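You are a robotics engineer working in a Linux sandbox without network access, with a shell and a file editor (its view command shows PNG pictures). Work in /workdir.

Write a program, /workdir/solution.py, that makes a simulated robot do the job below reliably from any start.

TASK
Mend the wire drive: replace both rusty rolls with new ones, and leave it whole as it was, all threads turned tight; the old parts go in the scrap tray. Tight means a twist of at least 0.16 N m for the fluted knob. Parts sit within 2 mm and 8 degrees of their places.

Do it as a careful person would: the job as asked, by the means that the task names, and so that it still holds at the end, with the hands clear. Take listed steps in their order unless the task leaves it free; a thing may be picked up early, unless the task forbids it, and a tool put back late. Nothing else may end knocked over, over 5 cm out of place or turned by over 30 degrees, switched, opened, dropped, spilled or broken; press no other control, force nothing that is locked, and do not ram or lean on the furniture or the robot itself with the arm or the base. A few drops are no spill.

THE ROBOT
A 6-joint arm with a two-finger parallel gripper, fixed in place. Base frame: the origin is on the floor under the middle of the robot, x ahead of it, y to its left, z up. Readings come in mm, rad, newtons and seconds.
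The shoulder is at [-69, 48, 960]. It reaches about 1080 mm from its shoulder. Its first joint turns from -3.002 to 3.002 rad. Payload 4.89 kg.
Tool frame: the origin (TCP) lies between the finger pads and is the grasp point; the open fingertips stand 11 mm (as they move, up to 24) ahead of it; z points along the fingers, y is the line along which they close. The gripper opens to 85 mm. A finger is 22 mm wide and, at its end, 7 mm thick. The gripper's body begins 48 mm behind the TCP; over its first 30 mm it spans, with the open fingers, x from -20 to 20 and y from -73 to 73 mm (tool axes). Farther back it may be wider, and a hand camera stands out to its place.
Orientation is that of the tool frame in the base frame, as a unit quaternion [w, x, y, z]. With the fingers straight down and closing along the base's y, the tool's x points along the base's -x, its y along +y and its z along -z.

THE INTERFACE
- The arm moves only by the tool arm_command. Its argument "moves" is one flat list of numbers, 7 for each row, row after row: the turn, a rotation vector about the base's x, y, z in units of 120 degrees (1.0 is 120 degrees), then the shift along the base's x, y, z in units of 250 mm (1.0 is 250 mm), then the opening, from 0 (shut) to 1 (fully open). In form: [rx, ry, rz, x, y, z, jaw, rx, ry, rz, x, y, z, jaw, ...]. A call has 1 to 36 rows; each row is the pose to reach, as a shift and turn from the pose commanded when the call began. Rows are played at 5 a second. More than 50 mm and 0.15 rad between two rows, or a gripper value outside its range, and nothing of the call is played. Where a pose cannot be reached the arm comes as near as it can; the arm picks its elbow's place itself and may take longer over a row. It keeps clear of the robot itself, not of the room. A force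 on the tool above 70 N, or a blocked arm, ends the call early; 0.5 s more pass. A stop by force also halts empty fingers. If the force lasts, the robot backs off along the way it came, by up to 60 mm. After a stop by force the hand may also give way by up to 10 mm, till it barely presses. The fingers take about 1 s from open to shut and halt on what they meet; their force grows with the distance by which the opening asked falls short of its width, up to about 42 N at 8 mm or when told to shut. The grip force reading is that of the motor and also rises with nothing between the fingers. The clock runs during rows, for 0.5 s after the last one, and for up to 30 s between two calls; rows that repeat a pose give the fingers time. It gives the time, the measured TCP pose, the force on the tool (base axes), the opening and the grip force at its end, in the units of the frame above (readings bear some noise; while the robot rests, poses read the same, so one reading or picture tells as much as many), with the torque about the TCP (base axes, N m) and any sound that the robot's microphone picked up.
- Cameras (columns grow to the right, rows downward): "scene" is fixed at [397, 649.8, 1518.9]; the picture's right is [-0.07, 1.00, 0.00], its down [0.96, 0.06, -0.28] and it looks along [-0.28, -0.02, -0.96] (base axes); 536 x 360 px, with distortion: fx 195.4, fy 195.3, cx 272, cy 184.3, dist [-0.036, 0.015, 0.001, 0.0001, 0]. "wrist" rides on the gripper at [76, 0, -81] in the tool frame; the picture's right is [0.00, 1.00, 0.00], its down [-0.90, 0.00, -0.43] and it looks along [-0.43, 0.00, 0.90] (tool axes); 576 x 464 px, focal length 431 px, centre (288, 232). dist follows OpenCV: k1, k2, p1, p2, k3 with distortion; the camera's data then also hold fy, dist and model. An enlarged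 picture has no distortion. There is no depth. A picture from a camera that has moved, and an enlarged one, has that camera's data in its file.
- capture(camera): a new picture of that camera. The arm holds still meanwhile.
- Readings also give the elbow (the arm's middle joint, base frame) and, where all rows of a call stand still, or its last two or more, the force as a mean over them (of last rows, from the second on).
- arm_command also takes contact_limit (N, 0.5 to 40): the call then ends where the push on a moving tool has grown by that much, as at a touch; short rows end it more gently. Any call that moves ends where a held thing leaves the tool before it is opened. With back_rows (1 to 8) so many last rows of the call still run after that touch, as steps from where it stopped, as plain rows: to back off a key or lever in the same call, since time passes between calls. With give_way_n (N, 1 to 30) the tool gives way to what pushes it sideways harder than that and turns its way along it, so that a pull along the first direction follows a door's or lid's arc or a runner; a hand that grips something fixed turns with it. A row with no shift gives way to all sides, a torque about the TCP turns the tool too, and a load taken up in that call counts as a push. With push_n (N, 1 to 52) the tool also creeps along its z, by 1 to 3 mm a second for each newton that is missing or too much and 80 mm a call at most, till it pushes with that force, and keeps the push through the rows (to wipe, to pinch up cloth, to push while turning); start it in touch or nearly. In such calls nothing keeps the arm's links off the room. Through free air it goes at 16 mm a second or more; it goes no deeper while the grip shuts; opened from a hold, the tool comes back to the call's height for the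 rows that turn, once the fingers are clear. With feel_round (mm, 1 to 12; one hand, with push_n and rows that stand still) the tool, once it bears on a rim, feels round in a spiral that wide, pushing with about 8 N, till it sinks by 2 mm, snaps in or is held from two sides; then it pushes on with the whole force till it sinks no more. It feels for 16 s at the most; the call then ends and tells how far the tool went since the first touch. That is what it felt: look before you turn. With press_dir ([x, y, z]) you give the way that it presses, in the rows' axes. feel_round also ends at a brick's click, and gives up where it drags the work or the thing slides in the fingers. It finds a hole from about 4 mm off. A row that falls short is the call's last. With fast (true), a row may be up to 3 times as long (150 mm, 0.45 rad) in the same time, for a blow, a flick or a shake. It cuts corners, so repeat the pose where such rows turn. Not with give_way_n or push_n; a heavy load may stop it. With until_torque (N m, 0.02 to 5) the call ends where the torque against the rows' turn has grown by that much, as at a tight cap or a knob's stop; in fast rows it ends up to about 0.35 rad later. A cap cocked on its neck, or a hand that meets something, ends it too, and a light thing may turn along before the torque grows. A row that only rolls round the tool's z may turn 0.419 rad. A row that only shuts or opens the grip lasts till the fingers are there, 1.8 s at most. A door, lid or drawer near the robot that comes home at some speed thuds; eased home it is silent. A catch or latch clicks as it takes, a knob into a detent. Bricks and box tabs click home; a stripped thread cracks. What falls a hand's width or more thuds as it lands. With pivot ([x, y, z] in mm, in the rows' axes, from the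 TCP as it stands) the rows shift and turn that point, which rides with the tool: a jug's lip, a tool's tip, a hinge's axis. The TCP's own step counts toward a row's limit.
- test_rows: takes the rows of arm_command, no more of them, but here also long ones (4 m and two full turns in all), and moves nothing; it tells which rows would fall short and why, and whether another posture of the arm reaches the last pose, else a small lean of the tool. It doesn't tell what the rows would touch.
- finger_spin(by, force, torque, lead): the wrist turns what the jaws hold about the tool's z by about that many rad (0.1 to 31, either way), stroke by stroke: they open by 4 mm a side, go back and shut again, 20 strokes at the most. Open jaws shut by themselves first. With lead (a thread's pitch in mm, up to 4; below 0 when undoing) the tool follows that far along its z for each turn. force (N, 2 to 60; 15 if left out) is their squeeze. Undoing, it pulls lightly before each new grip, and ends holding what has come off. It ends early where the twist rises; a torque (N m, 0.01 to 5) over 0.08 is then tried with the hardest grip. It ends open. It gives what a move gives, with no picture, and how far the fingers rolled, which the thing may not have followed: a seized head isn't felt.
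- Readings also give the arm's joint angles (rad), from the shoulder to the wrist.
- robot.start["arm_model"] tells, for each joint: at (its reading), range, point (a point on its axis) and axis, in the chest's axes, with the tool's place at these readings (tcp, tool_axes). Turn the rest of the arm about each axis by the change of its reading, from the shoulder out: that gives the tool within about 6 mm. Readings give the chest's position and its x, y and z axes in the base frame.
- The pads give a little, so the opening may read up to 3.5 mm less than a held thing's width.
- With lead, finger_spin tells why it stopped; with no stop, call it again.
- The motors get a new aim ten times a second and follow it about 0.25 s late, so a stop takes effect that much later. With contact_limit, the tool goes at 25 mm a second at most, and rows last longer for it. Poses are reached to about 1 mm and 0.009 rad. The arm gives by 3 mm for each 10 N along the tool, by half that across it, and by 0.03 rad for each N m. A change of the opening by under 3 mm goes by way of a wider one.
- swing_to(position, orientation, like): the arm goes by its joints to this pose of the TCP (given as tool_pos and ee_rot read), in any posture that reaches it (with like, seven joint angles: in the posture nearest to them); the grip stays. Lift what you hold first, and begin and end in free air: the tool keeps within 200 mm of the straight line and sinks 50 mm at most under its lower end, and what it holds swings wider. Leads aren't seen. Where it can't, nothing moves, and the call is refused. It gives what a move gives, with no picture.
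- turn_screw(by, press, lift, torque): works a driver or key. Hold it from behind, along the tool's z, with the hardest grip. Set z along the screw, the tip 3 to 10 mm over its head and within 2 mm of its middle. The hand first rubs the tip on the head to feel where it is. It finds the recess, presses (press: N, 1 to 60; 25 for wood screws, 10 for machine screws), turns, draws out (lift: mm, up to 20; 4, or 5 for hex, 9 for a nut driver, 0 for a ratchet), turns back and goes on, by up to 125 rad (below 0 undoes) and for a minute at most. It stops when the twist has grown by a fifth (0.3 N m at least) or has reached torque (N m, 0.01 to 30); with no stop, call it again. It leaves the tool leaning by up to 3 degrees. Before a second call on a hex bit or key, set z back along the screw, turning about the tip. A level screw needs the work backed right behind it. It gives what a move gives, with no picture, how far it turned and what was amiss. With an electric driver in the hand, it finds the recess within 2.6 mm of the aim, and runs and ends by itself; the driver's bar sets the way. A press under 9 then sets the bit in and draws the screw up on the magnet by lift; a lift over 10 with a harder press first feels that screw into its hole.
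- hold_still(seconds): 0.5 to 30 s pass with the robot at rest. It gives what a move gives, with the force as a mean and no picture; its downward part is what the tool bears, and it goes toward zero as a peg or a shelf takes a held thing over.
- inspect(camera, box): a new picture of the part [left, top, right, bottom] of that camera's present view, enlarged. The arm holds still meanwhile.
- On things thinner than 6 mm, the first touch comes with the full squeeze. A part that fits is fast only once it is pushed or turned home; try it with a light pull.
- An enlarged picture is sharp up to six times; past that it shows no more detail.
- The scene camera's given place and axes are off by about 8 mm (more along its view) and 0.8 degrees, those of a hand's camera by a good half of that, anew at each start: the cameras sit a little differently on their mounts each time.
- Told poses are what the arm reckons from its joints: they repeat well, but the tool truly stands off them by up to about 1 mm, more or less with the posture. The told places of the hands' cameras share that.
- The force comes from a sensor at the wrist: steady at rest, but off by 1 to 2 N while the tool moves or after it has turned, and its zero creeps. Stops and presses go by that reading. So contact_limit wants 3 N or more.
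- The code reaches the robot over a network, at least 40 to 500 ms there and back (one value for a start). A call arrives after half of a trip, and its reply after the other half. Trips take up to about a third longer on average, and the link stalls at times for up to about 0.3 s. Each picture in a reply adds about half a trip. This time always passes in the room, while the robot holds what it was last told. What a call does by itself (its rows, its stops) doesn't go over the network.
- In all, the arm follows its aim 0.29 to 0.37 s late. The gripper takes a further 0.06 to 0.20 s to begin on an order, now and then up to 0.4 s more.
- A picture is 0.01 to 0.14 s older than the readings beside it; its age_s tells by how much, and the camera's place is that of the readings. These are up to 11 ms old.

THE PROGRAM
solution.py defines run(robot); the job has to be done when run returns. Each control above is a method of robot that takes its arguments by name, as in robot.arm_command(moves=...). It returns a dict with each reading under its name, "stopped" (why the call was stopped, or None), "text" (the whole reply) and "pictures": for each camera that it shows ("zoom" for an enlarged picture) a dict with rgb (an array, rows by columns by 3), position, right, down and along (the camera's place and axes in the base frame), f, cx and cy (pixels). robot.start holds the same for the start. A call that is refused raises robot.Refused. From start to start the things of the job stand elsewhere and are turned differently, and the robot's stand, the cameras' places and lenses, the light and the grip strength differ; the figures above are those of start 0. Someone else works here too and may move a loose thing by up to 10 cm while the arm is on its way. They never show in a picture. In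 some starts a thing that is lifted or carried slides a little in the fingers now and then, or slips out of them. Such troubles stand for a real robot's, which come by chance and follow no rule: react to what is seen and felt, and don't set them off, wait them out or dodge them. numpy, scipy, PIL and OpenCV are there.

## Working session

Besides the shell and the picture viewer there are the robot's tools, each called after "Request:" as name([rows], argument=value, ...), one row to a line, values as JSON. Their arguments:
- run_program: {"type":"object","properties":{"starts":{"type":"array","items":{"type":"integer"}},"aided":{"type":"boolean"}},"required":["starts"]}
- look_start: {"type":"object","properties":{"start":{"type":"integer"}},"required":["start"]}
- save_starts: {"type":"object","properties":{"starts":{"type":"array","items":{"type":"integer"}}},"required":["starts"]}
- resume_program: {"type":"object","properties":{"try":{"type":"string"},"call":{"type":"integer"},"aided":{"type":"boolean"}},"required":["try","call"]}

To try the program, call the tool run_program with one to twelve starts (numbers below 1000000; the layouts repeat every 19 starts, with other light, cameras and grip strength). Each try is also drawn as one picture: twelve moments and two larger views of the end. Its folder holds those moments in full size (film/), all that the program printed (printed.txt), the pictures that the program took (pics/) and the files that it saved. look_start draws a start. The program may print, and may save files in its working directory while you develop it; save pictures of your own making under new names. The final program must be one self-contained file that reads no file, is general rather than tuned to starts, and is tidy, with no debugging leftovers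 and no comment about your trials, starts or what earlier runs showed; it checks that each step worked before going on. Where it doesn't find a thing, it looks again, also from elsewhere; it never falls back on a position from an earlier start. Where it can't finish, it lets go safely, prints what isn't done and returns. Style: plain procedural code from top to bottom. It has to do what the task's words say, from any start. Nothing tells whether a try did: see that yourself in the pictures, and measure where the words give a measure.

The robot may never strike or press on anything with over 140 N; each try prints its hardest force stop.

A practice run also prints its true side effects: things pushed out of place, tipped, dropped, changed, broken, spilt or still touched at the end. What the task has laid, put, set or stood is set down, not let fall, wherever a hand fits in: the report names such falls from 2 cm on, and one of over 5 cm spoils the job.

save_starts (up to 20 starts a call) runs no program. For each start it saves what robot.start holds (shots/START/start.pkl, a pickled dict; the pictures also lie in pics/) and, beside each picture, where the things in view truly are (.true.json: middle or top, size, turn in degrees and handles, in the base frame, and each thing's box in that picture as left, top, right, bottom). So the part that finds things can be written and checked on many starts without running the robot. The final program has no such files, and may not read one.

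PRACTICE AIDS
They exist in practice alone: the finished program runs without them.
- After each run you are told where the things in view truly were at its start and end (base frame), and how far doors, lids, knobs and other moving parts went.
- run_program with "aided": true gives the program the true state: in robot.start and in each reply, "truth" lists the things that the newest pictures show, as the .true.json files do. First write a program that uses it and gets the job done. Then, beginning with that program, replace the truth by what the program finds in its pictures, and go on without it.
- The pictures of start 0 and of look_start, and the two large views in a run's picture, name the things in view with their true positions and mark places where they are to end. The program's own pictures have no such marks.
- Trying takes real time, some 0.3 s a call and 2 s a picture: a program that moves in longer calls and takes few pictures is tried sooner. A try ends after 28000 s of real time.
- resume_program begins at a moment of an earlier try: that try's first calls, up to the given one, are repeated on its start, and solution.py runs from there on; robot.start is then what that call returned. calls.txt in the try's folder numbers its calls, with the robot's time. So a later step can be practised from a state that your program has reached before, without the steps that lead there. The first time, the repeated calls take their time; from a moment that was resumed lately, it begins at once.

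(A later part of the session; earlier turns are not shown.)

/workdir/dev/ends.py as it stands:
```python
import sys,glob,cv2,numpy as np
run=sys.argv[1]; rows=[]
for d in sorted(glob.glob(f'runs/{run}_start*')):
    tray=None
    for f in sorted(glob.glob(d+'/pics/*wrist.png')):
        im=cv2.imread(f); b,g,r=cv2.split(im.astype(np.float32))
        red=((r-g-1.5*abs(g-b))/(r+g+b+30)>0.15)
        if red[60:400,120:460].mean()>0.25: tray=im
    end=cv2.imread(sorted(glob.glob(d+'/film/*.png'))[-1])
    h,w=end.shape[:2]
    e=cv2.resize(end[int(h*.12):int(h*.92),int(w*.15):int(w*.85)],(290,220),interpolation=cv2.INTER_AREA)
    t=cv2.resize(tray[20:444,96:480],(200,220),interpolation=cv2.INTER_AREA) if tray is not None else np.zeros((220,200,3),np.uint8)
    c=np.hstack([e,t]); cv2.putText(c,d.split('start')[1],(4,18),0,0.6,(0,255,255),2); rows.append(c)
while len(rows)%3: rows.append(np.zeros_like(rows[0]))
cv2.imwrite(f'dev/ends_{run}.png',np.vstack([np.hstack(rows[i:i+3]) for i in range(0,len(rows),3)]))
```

```bash
cd /workdir && md5sum solution.py && wc -l solution.py && python3 dev/ends.py 037; ls dev/ends_037.png
```

```text
7432ae00cc980938eee3db02e05a4ed8  solution.py
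1466 solution.py
dev/ends_037.png
```

View /workdir/dev/ends_037.png

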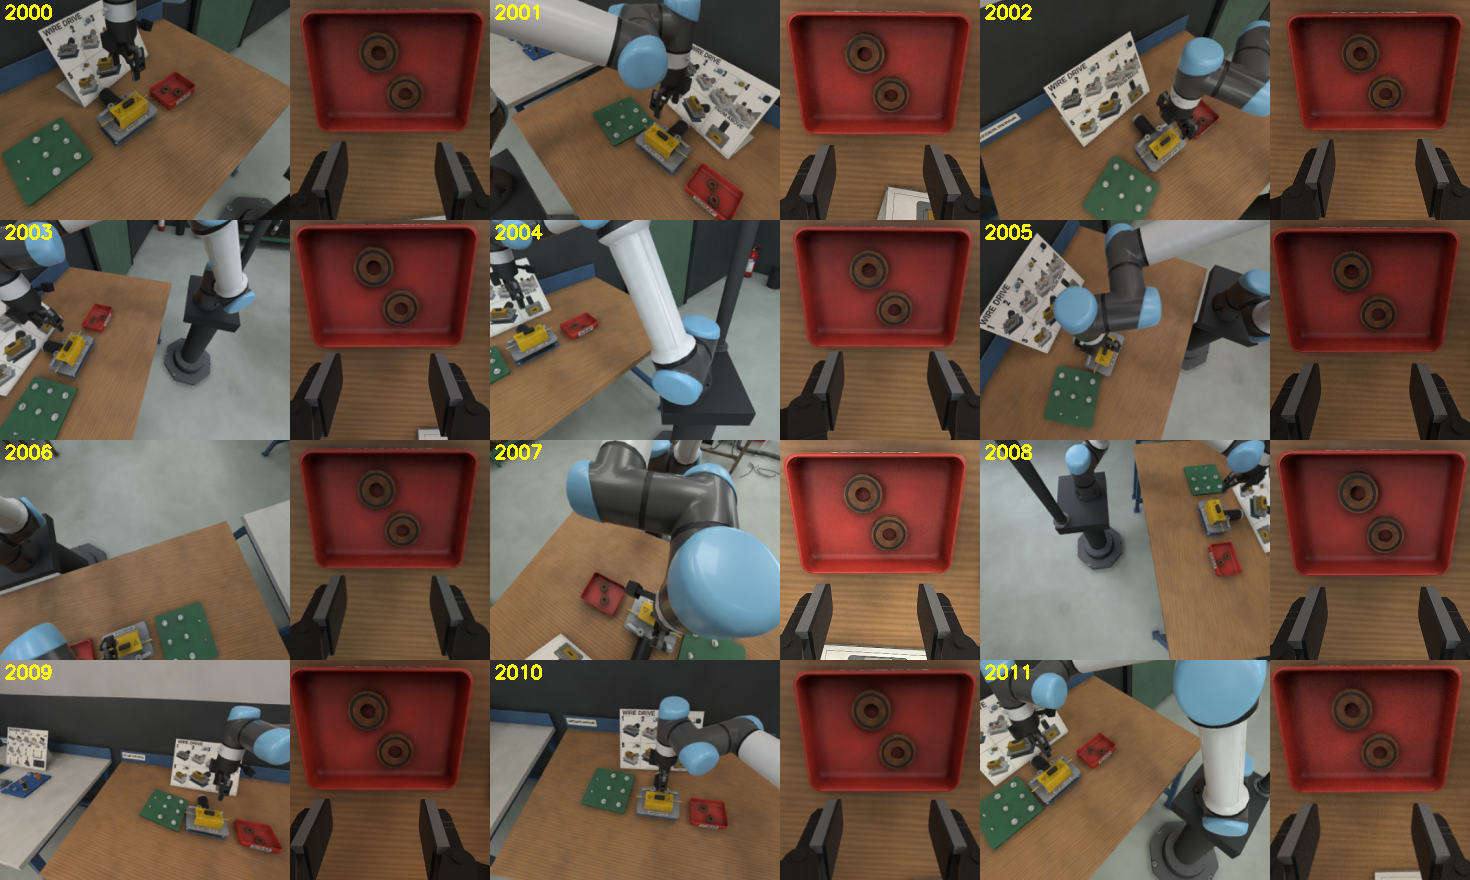

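```bash
cd /workdir && sed -n 1,520p solution.py
```

```text
"""Mend the wire drive: take off guard, knobs and collars, swap both rolls, and build it up again.

Lengths are in mm, angles in rad, forces in N. A pose is a pair (position, rotation matrix) in the base frame.
The drive's own frame has its origin on the bench under the guard's middle, x toward the motor and z up.
"""
from contextlib import suppress
from itertools import product
from types import SimpleNamespace

import cv2
import numpy as np
from scipy import ndimage
from scipy.optimize import least_squares
from scipy.spatial.transform import Rotation

UP = np.array([0.0, 0.0, 1.0])
LEVEL = np.eye(3)
FINGERS_DOWN = np.diag([-1.0, 1.0, -1.0])
FULL_GAP = 85.0
APPROACH = 24.0                                         # the straight run of the fingers to a grasp
MOUNT_DOUBT = np.array([4, 4, 8, 0.01, 0.01, 0.01])     # how far the hand camera may sit off its told place
USUAL_BENCH = 740.0                                     # only aims the first look; the bench is then measured

# Heights over the bench.
BOARD_TOP, PEG_TOP, TRAY_FLOOR, TRAY_RIM, PLATE_TOP, STUD_TOP, TRAVEL = 12.0, 25.0, 4.0, 35.0, 50.0, 90.0, 142.0
# The drive's fixed blocks, as (x from, x to, y from, y to, top): plate, motor, pressure arms, wire guides, gears, pins.
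DRIVE_BLOCKS = [(-51, 81, -88, 88, 50), (70, 180, -28, 28, 62), (47, 80, -80, 80, 72), (14, 27, 46, 102, 71),
                (14, 27, -102, -46, 71), (14, 27, -15, 15, 71), (-23, 23, -76, 76, 57),
                (-32, 32, 60, 67, 60), (-32, 32, -67, -60, 60)]
SHAFT_OFFSET = 32.0
PITCH = 1.25                # of the knobs' thread
THREAD_LENGTH = 7.0
TIGHT = 0.32                # N m; the task asks for 0.16 at least
RING = (14.7, 17.5)         # radii of the painted ring on a roll
SIGN_CORNERS = np.array([[8.46, 51.5], [8.46, 33.1], [-8.06, 42.3]])    # a warning triangle on the guard
SIGN_LINE = 1.75

arm = SimpleNamespace(held=None, snapped=False, knocks=0)   # the robot, its readings, commanded pose and hand camera
job = SimpleNamespace(drive=None, parts=[])                 # what is known of the bench and of the things on it


class Mishap(Exception):
    """A step went wrong in a way that another try may put right."""


class Stuck(Exception):
    """The job cannot go on."""


# ---------------------------------------------------------------- geometry

def turn(vector):
    return Rotation.from_rotvec(vector).as_matrix()


def turn_vector(rot):
    return Rotation.from_matrix(rot).as_rotvec()


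def angle_between(rot, other):
    return np.linalg.norm(turn_vector(rot @ other.T))


def wrap(angle, period=2 * np.pi):
    return (angle + period / 2) % period - period / 2


def unit(vector):
    return vector / np.maximum(np.linalg.norm(vector, axis=-1, keepdims=True), 1e-9)


def flat_distance(a, b):
    return np.linalg.norm((np.asarray(a) - b)[..., :2], axis=-1)


def at_height(point, z):
    return np.array([point[0], point[1], z])


def lean_of(axis):
    """The rotation vector that takes the vertical to this axis."""
    return unit(np.cross(UP, axis)) * np.arccos(np.clip(axis[2], -1, 1))


def upright(axes):
    return axes[2, 2] > 0.75


def hand(heading, pitch=0.0):
    """Fingers down, the camera looking toward the heading; pitch swings the fingertips that way."""
    return turn(heading * UP) @ turn([0, -pitch, 0]) @ FINGERS_DOWN


def heading_and_lean(rot):
    lean = lean_of(-rot[:, 2])
    plumb = turn(-lean) @ rot
    return np.arctan2(-plumb[1, 0], -plumb[0, 0]), lean


def on_drive(x, y, z=0.0):
    return job.drive[0] + job.drive[1] @ [x, y, z]


def from_drive(point):
    return (point - job.drive[0]) @ job.drive[1]


def over_drive(point):
    x, y, _ = from_drive(point)
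    return DRIVE_BLOCKS[0][0] < x < DRIVE_BLOCKS[0][1] and abs(y) < DRIVE_BLOCKS[0][3]


def tip_ahead(gap):
    """How far the fingertips stand ahead of the TCP at this opening."""
    return np.sqrt(57.15 ** 2 - (gap / 2 - 4.9) ** 2) - 33.0


# ---------------------------------------------------------------- the arm

def set_up_arm(robot):
    """Take the arm's measures, its pose and the hand camera's mount from the start readings."""
    model = robot.start["arm_model"]
    point, side = np.array(model["point"]), np.array(model["axis"][1])
    tool_z = np.array(model["axis"][6])
    arm.robot, arm.reading = robot, robot.start
    arm.base = np.array(robot.start["chest position"]) + point[0]
    arm.length = sum(np.linalg.norm(np.cross(point[i + 1] - point[i], side)) for i in (2, 3))
    arm.sideways = (point[5] - point[0]) @ side
    arm.wrist_link = np.linalg.norm(np.cross(point[6] - point[5], tool_z))
    arm.tool_link = (np.array(model["tcp"]) - point[5]) @ tool_z
    arm.roll_limit = model["range"][6][1] - 0.2
    arm.pos, arm.rot = tool_pose()
    arm.gap = FULL_GAP
    arm.camera = robot.start["pictures"]["wrist"]
    arm.mount = {key: arm.rot.T @ arm.camera[key] for key in ("right", "down", "along")}
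    arm.camera_at = arm.rot.T @ (arm.camera["position"] - arm.pos)
    arm.camera_error = np.zeros(6)


def tool_pose():
    w, x, y, z = arm.reading["ee_rot"]
    return np.array(arm.reading["tool_pos"], float), Rotation.from_quat([x, y, z, w]).as_matrix()


def posture(pos, rot):
    """For a tool pose: the first and last joints' angles, the arm's stretch (1 is straight) and its wrist's height."""
    wrist = pos - arm.tool_link * rot[:, 2] - arm.base
    swing = np.arctan2(wrist[1], wrist[0]) - np.arcsin(np.clip(arm.sideways / np.hypot(*wrist[:2]), -1, 1))
    side = np.array([-np.sin(swing), np.cos(swing), 0.0])
    outward = unit(np.cross(rot[:, 2], side))
    forearm_end = wrist - arm.sideways * side - arm.wrist_link * outward
    return (swing, np.arctan2(outward @ rot[:, 1], -outward @ rot[:, 0]),
            np.linalg.norm(forearm_end) / arm.length, arm.base[2] + forearm_end[2])


def reachable(pos, rot):
    """Whether the arm gets there with its forearm well above all that stands on the bench."""
    _, roll, stretch, height = posture(pos, rot)
    return 0.18 < stretch < 0.985 and abs(roll) < arm.roll_limit + 0.12 and height > job.bench + STUD_TOP + 70


def outward_heading(point):
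    return posture(point, FINGERS_DOWN)[0]


def steps_between(start, end, step, turn_step):
    """Poses from start to end, turning the way round that the wrist joint allows."""
    (heading0, lean0), (heading1, lean1) = heading_and_lean(start[1]), heading_and_lean(end[1])
    (swing0, roll0, *_), (swing1, roll1, *_) = posture(*start), posture(*end)
    by_joints = wrap(swing1 - swing0) - (roll1 - roll0)
    spin = by_joints + wrap(heading1 - heading0 - by_joints)
    angle = np.hypot(spin, np.linalg.norm(lean1 - lean0))
    count = int(np.ceil(max(np.linalg.norm(end[0] - start[0]) / step, angle / turn_step, 1)))
    return [(start[0] + f * (end[0] - start[0]), turn(lean0 + f * (lean1 - lean0)) @ hand(heading0 + f * spin))
            for f in np.arange(1, count + 1) / count]


def send(rows, **options):
    """One call with rows of (position, rotation, gap); keeps track of the commanded pose. False if it was stopped."""
    moves = [np.r_[turn_vector(rot @ arm.rot.T) / np.radians(120), (pos - arm.pos) / 250, gap / FULL_GAP]
             for pos, rot, gap in rows]
    arm.reading = arm.robot.arm_command(moves=np.ravel(moves).tolist(), **options)
    arm.pos, arm.rot, arm.gap = rows[-1]
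    arm.snapped |= "heard: snap" in arm.reading["text"]
    if arm.reading["stopped"] or "push_n" in options:
        arm.pos, arm.rot = tool_pose()
    if not options and any(word in str(arm.reading["stopped"]) for word in ("force", "blocked")):
        arm.knocks += 1
        if arm.knocks > 1:
            raise Stuck("the arm has run into something again")
    return not arm.reading["stopped"]


def play(rows, **options):
    """Play any number of rows, and see that a carried part is still in the fingers. False if it was stopped."""
    done = all(send(rows[first:first + 36], **options) for first in range(0, len(rows), 36))
    if arm.held and not done:
        send([(arm.pos, arm.rot, arm.gap)] * 2)
    if arm.held and not gripped(arm.width):
        part = let_go_of()
        part.lost = True
        raise Mishap(f"the {part.kind.name} left the fingers")
    return done


def gripped(width):
    return -3.6 < arm.reading["finger_gap"] - width < 2.5


def carried_pose():
    """Where the held part is, going by how it was last seen in the hand."""
    pos, rot = tool_pose()
    return pos + rot @ arm.in_hand[0], rot @ arm.in_hand[1]


def carried_body(rot):
    """The held part's shape, measured from the TCP, for this rotation of the tool."""
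    return (arm.in_hand[0] + arm.held.kind.body @ arm.in_hand[1].T) @ rot.T


def note_in_hand(part, pose):
    pos, rot = tool_pose()
    arm.held, arm.in_hand, arm.width = part, (rot.T @ (pose[0] - pos), rot.T @ pose[1]), arm.reading["finger_gap"]


def let_go_of():
    """Book the held part as lying where it now is."""
    part, arm.held.pose, arm.held = arm.held, carried_pose(), None
    return part


def set_gap(gap):
    play([(arm.pos, arm.rot, gap)] * 2)


def move(*poses, gap=None, step=45.0):
    """Go through free air by way of these poses, and see that the last one is reached."""
    gap = arm.gap if gap is None else gap
    for goals in (poses, poses[-1:]):
        path = [(arm.pos, arm.rot)]
        for pose in goals:
            path += steps_between(path[-1], pose, step, 0.13)
        if not play([(pos, rot, gap) for pos, rot in path[1:] + path[-1:]]):
            break
        pos, rot = tool_pose()
        off, askew = pos - arm.pos, turn_vector(rot @ arm.rot.T)
        if np.linalg.norm(off) < 2 and np.linalg.norm(askew) < 0.025:
            arm.pos, arm.rot = arm.pos + off / 4, turn(askew / 4) @ arm.rot
            return
        arm.pos, arm.rot = pos, rot
    raise Mishap("the arm did not get to its goal")


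def travel(pose, gap=None):
    """Go to a pose over the top of everything on the bench."""
    height = job.bench + TRAVEL
    corners = [(at_height(pos, height), rot) for pos, rot in ((arm.pos, arm.rot), pose) if pos[2] < height - 2]
    move(*[corner for corner in corners for _ in range(2)], pose, gap=gap)


def creep(goal, limit=5.0, slow=8.0):
    """Go straight to the goal, the last stretch slowly, and stop at a touch. True if nothing was touched."""
    start, rot = arm.pos, arm.rot
    length, way = np.linalg.norm(goal - start), unit(goal - start)
    marks = np.r_[np.arange(0, length - slow, 4.0), np.arange(max(length - slow, 0), length, 2.0), length][1:]
    free = play([(start + mark * way, rot, arm.gap) for mark in marks], contact_limit=limit)
    if not free:
        arm.pos, arm.rot = start + way * (way @ (arm.pos - start)), rot
    return free


def roll_to(angle, rise=0.0, **options):
    """Roll the upright tool till the last joint has this angle, then let it rise."""
    by = arm.reading["joint angles"][6] - angle
    turns = np.linspace(0, by, int(abs(by) / 0.41) + 2)[1:]
    rows = [(arm.pos, turn(part * UP) @ arm.rot, arm.gap) for part in turns]
    return play(rows + [(arm.pos + rise * UP, rows[-1][1], arm.gap)], **options)


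def twist():
    """The torque about the vertical, as a mean of a few readings."""
    readings = [arm.reading] + [arm.robot.hold_still(seconds=0.5) for _ in range(2)]
    return np.mean([reading["torque"][2] for reading in readings])


# ---------------------------------------------------------------- pictures

def camera_of(picture, error=None):
    """Place and axes (right, down, along) of a picture's camera, the hand camera's corrected by its calibration."""
    axes = np.column_stack([picture["right"], picture["down"], picture["along"]])
    if "dist" in picture:
        return np.array(picture["position"]), axes
    error = arm.camera_error if error is None else error
    return picture["position"] + axes @ error[:3], axes @ turn(error[3:])


def lens_of(picture):
    matrix = [[picture["f"], 0, picture["cx"] - 0.5], [0, picture.get("fy", picture["f"]), picture["cy"] - 0.5], UP]
    return np.array(matrix, float), np.array(picture.get("dist", np.zeros(5)), float)


def project(picture, points):
    """Pixels at which a hand camera's picture shows these points."""
    place, axes = camera_of(picture)
    local = (points - place) @ axes
    return picture["f"] * local[..., :2] / np.maximum(local[..., 2:], 1.0) + lens_of(picture)[0][:2, 2]


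def sight_lines(picture, pixels):
    """Directions of these pixels in the camera's own axes."""
    plain = cv2.undistortPoints(np.reshape(pixels, (-1, 1, 2)).astype(float), *lens_of(picture))[:, 0]
    return np.column_stack([plain, np.ones(len(plain))])


def back_project(picture, pixels, z):
    place, axes = camera_of(picture)
    rays = sight_lines(picture, pixels) @ axes.T
    return place + rays * (z - place[2]) / np.minimum(rays[:, 2:], -1e-3)


def sample(picture, image, points, outside=np.nan, order=1):
    """Values of a one-channel image at the places where its picture shows these points."""
    pixels = project(picture, points)
    return ndimage.map_coordinates(image, [pixels[..., 1], pixels[..., 0]], order=order, cval=outside)


def snap(target=None, half=0.0):
    """A picture from the hand camera; with a target, one enlarged to about half mm on each side of it."""
    if target is None:
        return arm.robot.capture(camera="wrist")["pictures"]["wrist"]
    pos, rot = tool_pose()
    view = {**arm.camera, "position": pos + rot @ arm.camera_at, **{key: rot @ axis for key, axis in arm.mount.items()}}
    size = np.array(view["rgb"].shape[1::-1])
    reach = size * min(view["f"] * half / np.linalg.norm(target - view["position"]) / size[1], 0.45)
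    middle = np.clip(project(view, target), reach, size - reach)
    box = np.r_[middle - reach, middle + reach].round().astype(int).tolist()
    return arm.robot.inspect(camera="wrist", box=box)["pictures"]["zoom"]


def look_at(target, distance, swing=0.0, pitch=0.0, half=None):
    """A picture of the target from this distance; None if out of reach or behind the drive, where the leaflet is."""
    for lean in np.arange(pitch, 0.7, 0.05):
        rot = hand(outward_heading(target) + swing, lean)
        pos = target - rot @ (arm.camera_at + distance * arm.mount["along"])
        if reachable(pos, rot) and not (job.drive and from_drive(pos)[0] > 90):
            with suppress(Mishap):
                travel((pos, rot), FULL_GAP)
            return snap(target, half) if half else snap()
    return None


def level_grid(centre, half, step):
    span = np.arange(-half, half + step / 2, step)
    return centre + np.stack(np.meshgrid(span, span, [0.0]), -1)[:, :, 0]


def colours(picture, blur=0.8):
    return cv2.split(cv2.GaussianBlur(picture["rgb"].astype(np.float32), (0, 0), blur))


def yellowness(picture):
    r, g, b = colours(picture)
    return np.maximum(np.minimum(2 * g - r - b, r - b) / (r + g + b + 30), -0.03)


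def blueness(picture):
    r, g, b = colours(picture)
    return (b - np.maximum(r, g)) / (r + g + b + 30)


def redness(picture):
    r, g, b = colours(picture)
    return (r - g - 1.5 * np.abs(g - b)) / (r + g + b + 30)


def darkness(picture):
    r, g, _ = colours(picture)
    return -(r + g) / 510


def blackness(picture):
    channels = colours(picture)
    return -np.log(3 * np.max(channels, 0) - 2 * np.min(channels, 0) + 20) / 4


def steel(picture):
    r, g, b = colours(picture)
    total = r + g + b
    return (r - b < 0.08 * total) & (g - np.maximum(r, b) < 0.03 * total) & (total > 0.35 * np.median(total))


def rust(picture):
    r, g, b = colours(picture, 1.2)
    total, red = r + g + b, (r - g) / (r + g + b + 1)
    return (total < 0.7 * np.median(total)) & (red > np.median(red) + 0.02) & (g - b > 0.03 * total)


def surfaces(picture):
    """Masks of the bare bench and of the green board, leaving out the corners where the open fingers show."""
    r, g, b = colours(picture, 1.0)
    total = r + g + b + 15
    rows, columns = np.indices(r.shape)
    clear = (np.abs(columns - picture["cx"]) < 0.27 * picture["f"]) | (rows - picture["cy"] < 0.08 * picture["f"])
    wood = ((r - b) / total > 0.1) & (np.minimum(r - g, g - b) > 0.2 * (r - b)) & (yellowness(picture) < 0.05)
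    return wood & clear, ((g - np.maximum(r, b)) / total > 0.04) & clear


def blobs(mask, least=12):
    """Pixel lists of the mask's connected patches."""
    labels, _ = ndimage.label(mask, np.ones((3, 3)))
    patches = [np.argwhere(labels[box] == i + 1)[:, ::-1] + [box[1].start, box[0].start]
               for i, box in enumerate(ndimage.find_objects(labels))]
    return [patch for patch in patches if len(patch) >= least]


def bounding_box(points):
    """Middle, long side, short side and the long side's heading of level points."""
    middle, (a, b), angle = cv2.minAreaRect(points[:, :2].astype(np.float32))
    return at_height(middle, points[0, 2]), max(a, b), min(a, b), np.radians(angle + 90 * (b > a))


# ---------------------------------------------------------------- fitting outlines
# An outline has one row (x, y, z, nx, ny) for each edge point, in the thing's own axes. The thing's
# colour fades along the level normal (nx, ny).

def circle(radius, z, sign=1, facing=0.0, arc=2 * np.pi):
    angle = facing + np.arange(-arc / 2, arc / 2, 0.1)
    c, s = np.cos(angle), np.sin(angle)
    return np.column_stack([radius * c, radius * s, np.full_like(c, z), sign * c, sign * s])


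def lathe(*profile):
    """Points round a turned body with this profile of (radius, z)."""
    return np.vstack([circle(radius, z)[::2, :3] for radius, z in profile])


def roll_outline(_):
    return np.vstack([circle(RING[1], 6), circle(RING[0], 6, -1)])


def collar_outline(facing):
    return np.vstack([circle(13.3, 3.2, 1, facing + np.pi, np.pi), circle(13.5, -4.2, 1, facing, np.pi)])


def knob_outline(facing):
    return np.vstack([circle(12.6, 5.2, 1, facing + np.pi, np.pi), circle(13.2, -7.5, 1, facing, np.pi)])


def guard_outline(_):
    rows = []
    for corners in (SIGN_CORNERS, -SIGN_CORNERS):
        for a, b in zip(corners, np.roll(corners, -1, 0)):
            across = unit(np.array([b[1] - a[1], a[0] - b[0]]))
            rows += [[*(a + f * (b - a) + side * across * SIGN_LINE / 2), 0, *(side * across)]
                     for f in np.linspace(0.22, 0.78, 7) for side in (1, -1)]
    return np.array(rows)


def match_edges(kind, pose, picture, image, reach):
    """The outline's points that have an edge of the image within reach, and the sight lines of those edges."""
    eye = (camera_of(picture)[0] - pose[0]) @ pose[1]
    outline = kind.outline(np.arctan2(eye[1], eye[0]))
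    points = pose[0] + outline[:, :3] @ pose[1].T
    normals = outline[:, 3:] @ pose[1][:, :2].T
    pixel = np.linalg.norm(eye) / picture["f"]
    shifts, half = np.linspace(-reach, reach, 61), max(pixel, reach / 15, 0.25)
    before, after = (sample(picture, image, points[:, None] + (shifts + side)[:, None] * normals[:, None])
                     for side in (-half, half))
    fade = ndimage.gaussian_filter1d(np.nan_to_num(before - after), 15 * pixel / reach, axis=1)
    best = fade.argmax(1)
    good = (fade.max(1) > kind.contrast) & (best > 0) & (best < len(shifts) - 1)
    lines = sight_lines(picture, project(picture, points + shifts[best, None] * normals))
    return outline[good], lines[good], len(outline)


def edge_misses(pose, picture, outline, lines, error):
    place, axes = camera_of(picture, error)
    eye, rays = (place - pose[0]) @ pose[1], lines @ axes.T @ pose[1]
    hits = eye + rays * (outline[:, 2:3] - eye[2]) / rays[:, 2:]
    return np.sum((hits[:, :2] - outline[:, :2]) * outline[:, 3:], 1)


def fit(kind, guesses, pictures, freedom, reaches, axes=LEVEL, calibrate=False):
    """Fit a thing's pose to its edges in the pictures; gives the pose and the share of the outline that was found.

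    There is a guess for each picture. freedom tells how far the first may be off: three shifts along the axes
    and three turns about them. With calibrate, the hand camera's error on its mount is fitted as well.
    """
    images = [kind.colour(picture) for picture in pictures]

    def unpack(x):
        step = x[:6] * freedom
        error = x[6:] * MOUNT_DOUBT if calibrate else None
        return (guesses[0][0] + axes @ step[:3], turn(axes @ step[3:]) @ guesses[0][1]), error

    def misses(x):
        pose, error = unpack(x)
        return np.concatenate([edge_misses(pose, picture, outline, lines, error)
                               for picture, (outline, lines, _) in zip(pictures, matches)])

    def costs(x):
        miss = misses(x)
        return np.r_[miss / np.sqrt(1 + np.abs(miss) / (0.12 * reach)) / 0.5, x]

    x = np.r_[np.zeros(6), arm.camera_error / MOUNT_DOUBT] if calibrate else np.zeros(6)
    poses = guesses
    for reach in reaches:
        matches = [match_edges(kind, *view, reach) for view in zip(poses, pictures, images)]
        x = least_squares(costs, x, method="lm", xtol=1e-4, ftol=1e-5).x
        poses = [unpack(x)[0]] * len(pictures)
        if calibrate:
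            arm.camera_error = unpack(x)[1]
    return poses[0], np.sum(np.abs(misses(x)) < kind.roughness) / sum(count for _, _, count in matches)


def mark_shows(kind, pose, pictures):
    """Over 0 if the pictures show a part's dark mark where this pose has it, under 0 if they should and do not."""
    if kind.mark is None:
        return 0.0
    facing, least, depth, *rings = kind.mark
```

Request:
run_program(starts=[2012,2013,2014,2015,2016,2017,2018,31007,52341,640213,777123,905551])

```text
start 2012: the program ran to its end; ended at 873 s after 431 calls; force stops 0; side effects: none; picture: runs/038_start2012/film.png
truly, at the start (base frame, mm): new roll middle [499.0, 720.0, 758.0], turned 108.0 degrees; new roll middle [555.0, 635.0, 758.0], turned -17.0 degrees; roll guard middle [535.0, 420.0, 824.0], turned -90.0 degrees; roll scrap top [540.0, 190.0, 744.0], turned -90.0 degrees; scrap tray middle [540.0, 190.0, 757.0], turned -90.0 degrees
truly, at the end (base frame, mm): new roll middle [535.0, 452.0, 804.0], turned 118.0 degrees; brass collar middle [535.0, 452.0, 814.0], turned -91.0 degrees; fluted knob middle [535.0, 452.0, 826.0], turned -93.0 degrees; roll guard middle [535.0, 420.0, 824.0], turned -90.0 degrees; rusty roll middle [564.0, 204.0, 750.0], turned -180.0 degrees; rusty roll middle [520.0, 177.0, 750.0], turned -180.0 degrees; roll scrap top [540.0, 190.0, 744.0], turned -90.0 degrees; scrap tray middle [540.0, 190.0, 757.0], turned -90.0 degrees; green roll board middle [580.0, 652.0, 752.0], turned -102.0 degrees; leaflet middle [905.0, 314.0, 873.0], turned -90.0 degrees
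Done: both rolls are new, the knobs are tight and the guard is back on.

start 2013: the program ran to its end; ended at 987 s after 473 calls; force stops 0; side effects: none; picture: runs/038_start2013/film.png
truly, at the start (base frame, mm): new roll middle [537.0, 509.0, 753.0], turned -153.0 degrees; new roll middle [445.0, 669.0, 746.0], turned -56.0 degrees; roll guard middle [535.0, 370.0, 824.0], turned -90.0 degrees; roll scrap top [540.0, 140.0, 744.0], turned -90.0 degrees
truly, at the end (base frame, mm): brass collar middle [535.0, 402.0, 814.0], turned -24.0 degrees; new roll middle [535.0, 402.0, 804.0], turned -45.0 degrees; fluted knob middle [535.0, 402.0, 826.0], turned -84.0 degrees; roll guard middle [535.0, 370.0, 824.0], turned -90.0 degrees; rusty roll middle [564.0, 155.0, 750.0], turned 174.0 degrees; rusty roll middle [519.0, 127.0, 750.0], turned 180.0 degrees; roll scrap top [540.0, 140.0, 744.0], turned -90.0 degrees; scrap tray middle [540.0, 140.0, 757.0], turned -90.0 degrees; green roll board middle [625.0, 635.0, 752.0], turned -89.0 degrees; leaflet middle [882.0, 308.0, 873.0], turned -85.0 degrees
Trying again: the new roll does not go on.
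Trying again: the collar left the fingers.
Done: both rolls are new, the knobs are tight and the guard is back on.

start 2014: the program ran to its end; ended at 882 s after 435 calls; force stops 0; side effects: none; picture: runs/038_start2014/film.png
truly, at the start (base frame, mm): new roll middle [673.0, 777.0, 758.0], turned 176.0 degrees; new roll middle [718.0, 619.0, 753.0], turned 156.0 degrees; roll guard middle [635.0, 470.0, 824.0], turned -90.0 degrees; roll scrap top [640.0, 240.0, 744.0], turned -90.0 degrees; scrap tray middle [640.0, 240.0, 757.0], turned -90.0 degrees
truly, at the end (base frame, mm): brass collar middle [635.0, 502.0, 814.0], turned -91.0 degrees; new roll middle [635.0, 502.0, 804.0], turned -15.0 degrees; fluted knob middle [635.0, 502.0, 826.0], turned -97.0 degrees; roll guard middle [635.0, 470.0, 824.0], turned -90.0 degrees; rusty roll middle [664.0, 255.0, 750.0], turned 180.0 degrees; rusty roll middle [620.0, 226.0, 750.0], turned 180.0 degrees; roll scrap top [640.0, 240.0, 744.0], turned -90.0 degrees; scrap tray middle [640.0, 240.0, 757.0], turned -90.0 degrees; leaflet middle [964.0, 534.0, 873.0], turned -84.0 degrees; green roll board middle [706.0, 743.0, 752.0], turned -96.0 degrees
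Trying again: the knob is no longer where it was.
Done: both rolls are new, the knobs are tight and the guard is back on.

start 2015: the program ran to its end; ended at 838 s after 435 calls; force stops 0; side effects: none; picture: runs/038_start2015/film.png
truly, at the start (base frame, mm): new roll middle [498.0, 535.0, 754.0], turned -155.0 degrees; new roll middle [482.0, 740.0, 758.0], turned 87.0 degrees; roll guard middle [535.0, 420.0, 824.0], turned -90.0 degrees; roll scrap top [540.0, 190.0, 744.0], turned -90.0 degrees; scrap tray middle [540.0, 190.0, 757.0], turned -90.0 degrees
truly, at the end (base frame, mm): brass collar middle [535.0, 452.0, 814.0], turned -91.0 degrees; new roll middle [535.0, 452.0, 804.0], turned 105.0 degrees; fluted knob middle [535.0, 452.0, 826.0], turned -85.0 degrees; roll guard middle [535.0, 420.0, 824.0], turned -90.0 degrees; rusty roll middle [562.0, 206.0, 750.0], turned 180.0 degrees; rusty roll middle [518.0, 177.0, 750.0], turned -180.0 degrees; roll scrap top [540.0, 190.0, 744.0], turned -90.0 degrees; scrap tray middle [540.0, 190.0, 757.0], turned -90.0 degrees; leaflet middle [843.0, 343.0, 873.0], turned -73.0 degrees; green roll board middle [517.0, 681.0, 752.0], turned -61.0 degrees
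Done: both rolls are new, the knobs are tight and the guard is back on.

start 2016: the program ran to its end; ended at 858 s after 431 calls; force stops 0; side effects: none; picture: runs/038_start2016/film.png
truly, at the start (base frame, mm): new roll middle [641.0, 608.0, 758.0], turned 167.0 degrees; new roll middle [564.0, 627.0, 758.0], turned 141.0 degrees; roll guard middle [585.0, 320.0, 824.0], turned -90.0 degrees; roll scrap top [590.0, 90.0, 744.0], turned -90.0 degrees; scrap tray middle [590.0, 90.0, 757.0], turned -90.0 degrees
truly, at the end (base frame, mm): brass collar middle [585.0, 352.0, 814.0], turned -91.0 degrees; new roll middle [585.0, 352.0, 804.0], turned -167.0 degrees; fluted knob middle [585.0, 352.0, 826.0], turned -86.0 degrees; roll guard middle [585.0, 320.0, 824.0], turned -90.0 degrees; rusty roll middle [613.0, 104.0, 750.0], turned -180.0 degrees; rusty roll middle [569.0, 76.0, 750.0], turned -180.0 degrees; roll scrap top [590.0, 90.0, 744.0], turned -90.0 degrees; scrap tray middle [590.0, 90.0, 757.0], turned -90.0 degrees; green roll board middle [656.0, 541.0, 752.0], turned -84.0 degrees; leaflet middle [934.0, 348.0, 873.0], turned -84.0 degrees
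Done: both rolls are new, the knobs are tight and the guard is back on.

start 2017: the program ran to its end; ended at 996 s after 420 calls; force stops 0; side effects: none; picture: runs/038_start2017/film.png
truly, at the start (base frame, mm): new roll middle [48.0, 892.0, 758.0], turned -24.0 degrees; new roll middle [156.0, 634.0, 746.0], turned -18.0 degrees; roll guard middle [187.0, 711.0, 824.0], turned -45.0 degrees; roll scrap top [354.0, 552.0, 744.0], turned -45.0 degrees; scrap tray middle [354.0, 552.0, 757.0], turned -45.0 degrees
truly, at the end (base frame, mm): new roll middle [165.0, 734.0, 804.0], turned 31.0 degrees; brass collar middle [165.0, 733.0, 814.0], turned -46.0 degrees; fluted knob middle [165.0, 733.0, 826.0], turned -30.0 degrees; roll guard middle [187.0, 711.0, 824.0], turned -45.0 degrees; rusty roll middle [359.0, 578.0, 750.0], turned -135.0 degrees; scrap tray middle [354.0, 552.0, 757.0], turned -45.0 degrees; leaflet middle [457.0, 845.0, 873.0], turned -55.0 degrees; green roll board middle [4.0, 872.0, 752.0], turned -15.0 degrees
Done: both rolls are new, the knobs are tight and the guard is back on.

start 2018: the program ran to its end; ended at 946 s after 424 calls; force stops 0; side effects: none; picture: runs/038_start2018/film.png
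truly, at the start (base frame, mm): new roll middle [419.0, 481.0, 746.0], turned -6.0 degrees; new roll middle [457.0, 400.0, 746.0], turned -112.0 degrees; roll guard middle [535.0, 370.0, 824.0], turned -90.0 degrees; roll scrap top [540.0, 140.0, 744.0], turned -90.0 degrees; scrap tray middle [540.0, 140.0, 757.0], turned -90.0 degrees
truly, at the end (base frame, mm): new roll middle [535.0, 402.0, 804.0], turned 14.0 degrees; brass collar middle [535.0, 402.0, 814.0], turned -91.0 degrees; fluted knob middle [535.0, 402.0, 826.0], turned -82.0 degrees; roll guard middle [535.0, 370.0, 824.0], turned -90.0 degrees; rusty roll middle [564.0, 155.0, 750.0], turned 180.0 degrees; rusty roll middle [520.0, 127.0, 750.0], turned -180.0 degrees; roll scrap top [540.0, 140.0, 744.0], turned -90.0 degrees; scrap tray middle [540.0, 140.0, 757.0], turned -90.0 degrees; green roll board middle [590.0, 609.0, 752.0], turned -90.0 degrees; leaflet middle [859.0, 388.0, 873.0], turned -84.0 degrees
Done: both rolls are new, the knobs are tight and the guard is back on.

start 31007: the program ran to its end; ended at 983 s after 459 calls; force stops 0; side effects: none; picture: runs/038_start31007/film.png
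truly, at the start (base frame, mm): new roll middle [537.0, 509.0, 753.0], turned -153.0 degrees; new roll middle [445.0, 669.0, 746.0], turned -56.0 degrees; roll guard middle [535.0, 370.0, 824.0], turned -90.0 degrees; roll scrap top [540.0, 140.0, 744.0], turned -90.0 degrees; scrap tray middle [540.0, 140.0, 757.0], turned -90.0 degrees
truly, at the end (base frame, mm): brass collar middle [535.0, 402.0, 814.0], turned -91.0 degrees; new roll middle [535.0, 403.0, 804.0], turned -44.0 degrees; fluted knob middle [535.0, 402.0, 826.0], turned -81.0 degrees; roll guard middle [535.0, 370.0, 824.0], turned -90.0 degrees; rusty roll middle [563.0, 155.0, 750.0], turned -180.0 degrees; rusty roll middle [520.0, 127.0, 750.0], turned 180.0 degrees; roll scrap top [540.0, 140.0, 744.0], turned -90.0 degrees; scrap tray middle [540.0, 140.0, 757.0], turned -90.0 degrees; green roll board middle [625.0, 636.0, 752.0], turned -89.0 degrees; leaflet middle [882.0, 308.0, 873.0], turned -85.0 degrees
Trying again: the guard left the fingers.
Trying again: the rusty roll left the fingers.
Done: both rolls are new, the knobs are tight and the guard is back on.

start 52341: the program ran to its end; ended at 891 s after 431 calls; force stops 0; side effects: none; picture: runs/038_start52341/film.png
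truly, at the start (base frame, mm): new roll middle [536.0, 760.0, 746.0], turned -165.0 degrees; new roll middle [570.0, 642.0, 746.0], turned -2.0 degrees; roll guard middle [635.0, 470.0, 824.0], turned -90.0 degrees; roll scrap top [640.0, 240.0, 744.0], turned -90.0 degrees; scrap tray middle [640.0, 240.0, 757.0], turned -90.0 degrees
truly, at the end (base frame, mm): new roll middle [635.0, 502.0, 804.0], turned -156.0 degrees; brass collar middle [634.0, 502.0, 814.0], turned -91.0 degrees; fluted knob middle [635.0, 502.0, 826.0], turned -82.0 degrees; roll guard middle [635.0, 470.0, 824.0], turned -90.0 degrees; rusty roll middle [664.0, 254.0, 750.0], turned -180.0 degrees; rusty roll middle [620.0, 226.0, 750.0], turned 180.0 degrees; roll scrap top [640.0, 240.0, 744.0], turned -90.0 degrees; scrap tray middle [640.0, 240.0, 757.0], turned -90.0 degrees; leaflet middle [958.0, 492.0, 873.0], turned -85.0 degrees; green roll board middle [709.0, 724.0, 752.0], turned -95.0 degrees
Done: both rolls are new, the knobs are tight and the guard is back on.

start 640213: the program ran to its end; ended at 897 s after 431 calls; force stops 0; side effects: none; picture: runs/038_start640213/film.png
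truly, at the start (base frame, mm): new roll middle [584.0, 808.0, 758.0], turned 26.0 degrees; new roll middle [560.0, 733.0, 758.0], turned -77.0 degrees; roll guard middle [635.0, 470.0, 824.0], turned -90.0 degrees; roll scrap top [640.0, 240.0, 744.0], turned -90.0 degrees
truly, at the end (base frame, mm): new roll middle [635.0, 502.0, 804.0], turned 25.0 degrees; brass collar middle [635.0, 502.0, 814.0], turned -92.0 degrees; fluted knob middle [635.0, 502.0, 826.0], turned -82.0 degrees; roll guard middle [635.0, 470.0, 824.0], turned -90.0 degrees; rusty roll middle [664.0, 254.0, 750.0], turned -180.0 degrees; rusty roll middle [621.0, 227.0, 750.0], turned -180.0 degrees; roll scrap top [640.0, 240.0, 744.0], turned -90.0 degrees; scrap tray middle [640.0, 240.0, 757.0], turned -90.0 degrees; green roll board middle [665.0, 711.0, 752.0], turned -88.0 degrees; leaflet middle [951.0, 497.0, 873.0], turned -88.0 degrees
Done: both rolls are new, the knobs are tight and the guard is back on.

start 777123: the program ran to its end; ended at 892 s after 458 calls; force stops 0; side effects: none; picture: runs/038_start777123/film.png
truly, at the start (base frame, mm): new roll middle [419.0, 481.0, 746.0], turned -7.0 degrees; new roll middle [457.0, 400.0, 746.0], turned -112.0 degrees; roll guard middle [535.0, 370.0, 824.0], turned -90.0 degrees; roll scrap top [540.0, 140.0, 744.0], turned -90.0 degrees; scrap tray middle [540.0, 140.0, 757.0], turned -90.0 degrees
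truly, at the end (base frame, mm): new roll middle [535.0, 402.0, 804.0], turned 14.0 degrees; brass collar middle [535.0, 402.0, 814.0], turned -67.0 degrees; fluted knob middle [535.0, 402.0, 826.0], turned -79.0 degrees; roll guard middle [535.0, 370.0, 824.0], turned -90.0 degrees; rusty roll middle [562.0, 154.0, 750.0], turned 180.0 degrees; rusty roll middle [519.0, 127.0, 750.0], turned -180.0 degrees; roll scrap top [540.0, 140.0, 744.0], turned -90.0 degrees; scrap tray middle [540.0, 140.0, 757.0], turned -90.0 degrees; green roll board middle [590.0, 609.0, 752.0], turned -90.0 degrees; leaflet middle [859.0, 387.0, 873.0], turned -84.0 degrees
Trying again: the collar was not gripped.
Done: both rolls are new, the knobs are tight and the guard is back on.

start 905551: the program ran to its end; ended at 864 s after 435 calls; force stops 0; side effects: none; picture: runs/038_start905551/film.png
truly, at the start (base frame, mm): new roll middle [428.0, 488.0, 746.0], turned -46.0 degrees; new roll middle [471.0, 628.0, 746.0], turned 10.0 degrees; roll guard middle [535.0, 370.0, 824.0], turned -90.0 degrees; roll scrap top [540.0, 140.0, 744.0], turned -90.0 degrees
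truly, at the end (base frame, mm): brass collar middle [535.0, 402.0, 814.0], turned -62.0 degrees; new roll middle [535.0, 402.0, 804.0], turned -78.0 degrees; fluted knob middle [535.0, 402.0, 826.0], turned -82.0 degrees; roll guard middle [535.0, 370.0, 824.0], turned -90.0 degrees; rusty roll middle [563.0, 154.0, 750.0], turned -180.0 degrees; rusty roll middle [519.0, 126.0, 750.0], turned 180.0 degrees; roll scrap top [540.0, 140.0, 744.0], turned -90.0 degrees; scrap tray middle [540.0, 140.0, 757.0], turned -90.0 degrees; green roll board middle [602.0, 615.0, 752.0], turned -92.0 degrees; leaflet middle [870.0, 443.0, 873.0], turned -95.0 degrees
Trying again: the collar is no longer where it was.
Done: both rolls are new, the knobs are tight and the guard is back on.
```

```bash
cd /workdir && python3 dev/ends.py 038; cat dev/ends.py; ls runs/038_start2013; ls runs/038_start2013/pics | tail -30; cat runs/038_start2013/printed.txt
```

```text
import sys,glob,cv2,numpy as np
run=sys.argv[1]; rows=[]
for d in sorted(glob.glob(f'runs/{run}_start*')):
    tray=None
    for f in sorted(glob.glob(d+'/pics/*wrist.png')):
        im=cv2.imread(f); b,g,r=cv2.split(im.astype(np.float32))
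        red=((r-g-1.5*abs(g-b))/(r+g+b+30)>0.15)
        if red[60:400,120:460].mean()>0.25: tray=im
    end=cv2.imread(sorted(glob.glob(d+'/film/*.png'))[-1])
    h,w=end.shape[:2]
    e=cv2.resize(end[int(h*.12):int(h*.92),int(w*.15):int(w*.85)],(290,220),interpolation=cv2.INTER_AREA)
    t=cv2.resize(tray[20:444,96:480],(200,220),interpolation=cv2.INTER_AREA) if tray is not None else np.zeros((220,200,3),np.uint8)
    c=np.hstack([e,t]); cv2.putText(c,d.split('start')[1],(4,18),0,0.6,(0,255,255),2); rows.append(c)
while len(rows)%3: rows.append(np.zeros_like(rows[0]))
cv2.imwrite(f'dev/ends_{run}.png',np.vstack([np.hstack(rows[i:i+3]) for i in range(0,len(rows),3)]))
calls.txt
film
film.png
pics
printed.txt
solution.py
290_zoom.json
290_zoom.png
296_zoom.json
296_zoom.png
307_zoom.json
307_zoom.png
317_wrist.json
317_wrist.png
319_zoom.json
319_zoom.png
321_zoom.json
321_zoom.png
324_zoom.json
324_zoom.png
330_zoom.json
330_zoom.png
341_zoom.json
341_zoom.png
346_zoom.json
346_zoom.png
425_zoom.json
425_zoom.png
431_zoom.json
431_zoom.png
510_wrist.json
510_wrist.png
516_wrist.json
516_wrist.png
526_wrist.json
526_wrist.png
Trying again: the new roll does not go on.
Trying again: the collar left the fingers.
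Done: both rolls are new, the knobs are tight and the guard is back on.
```

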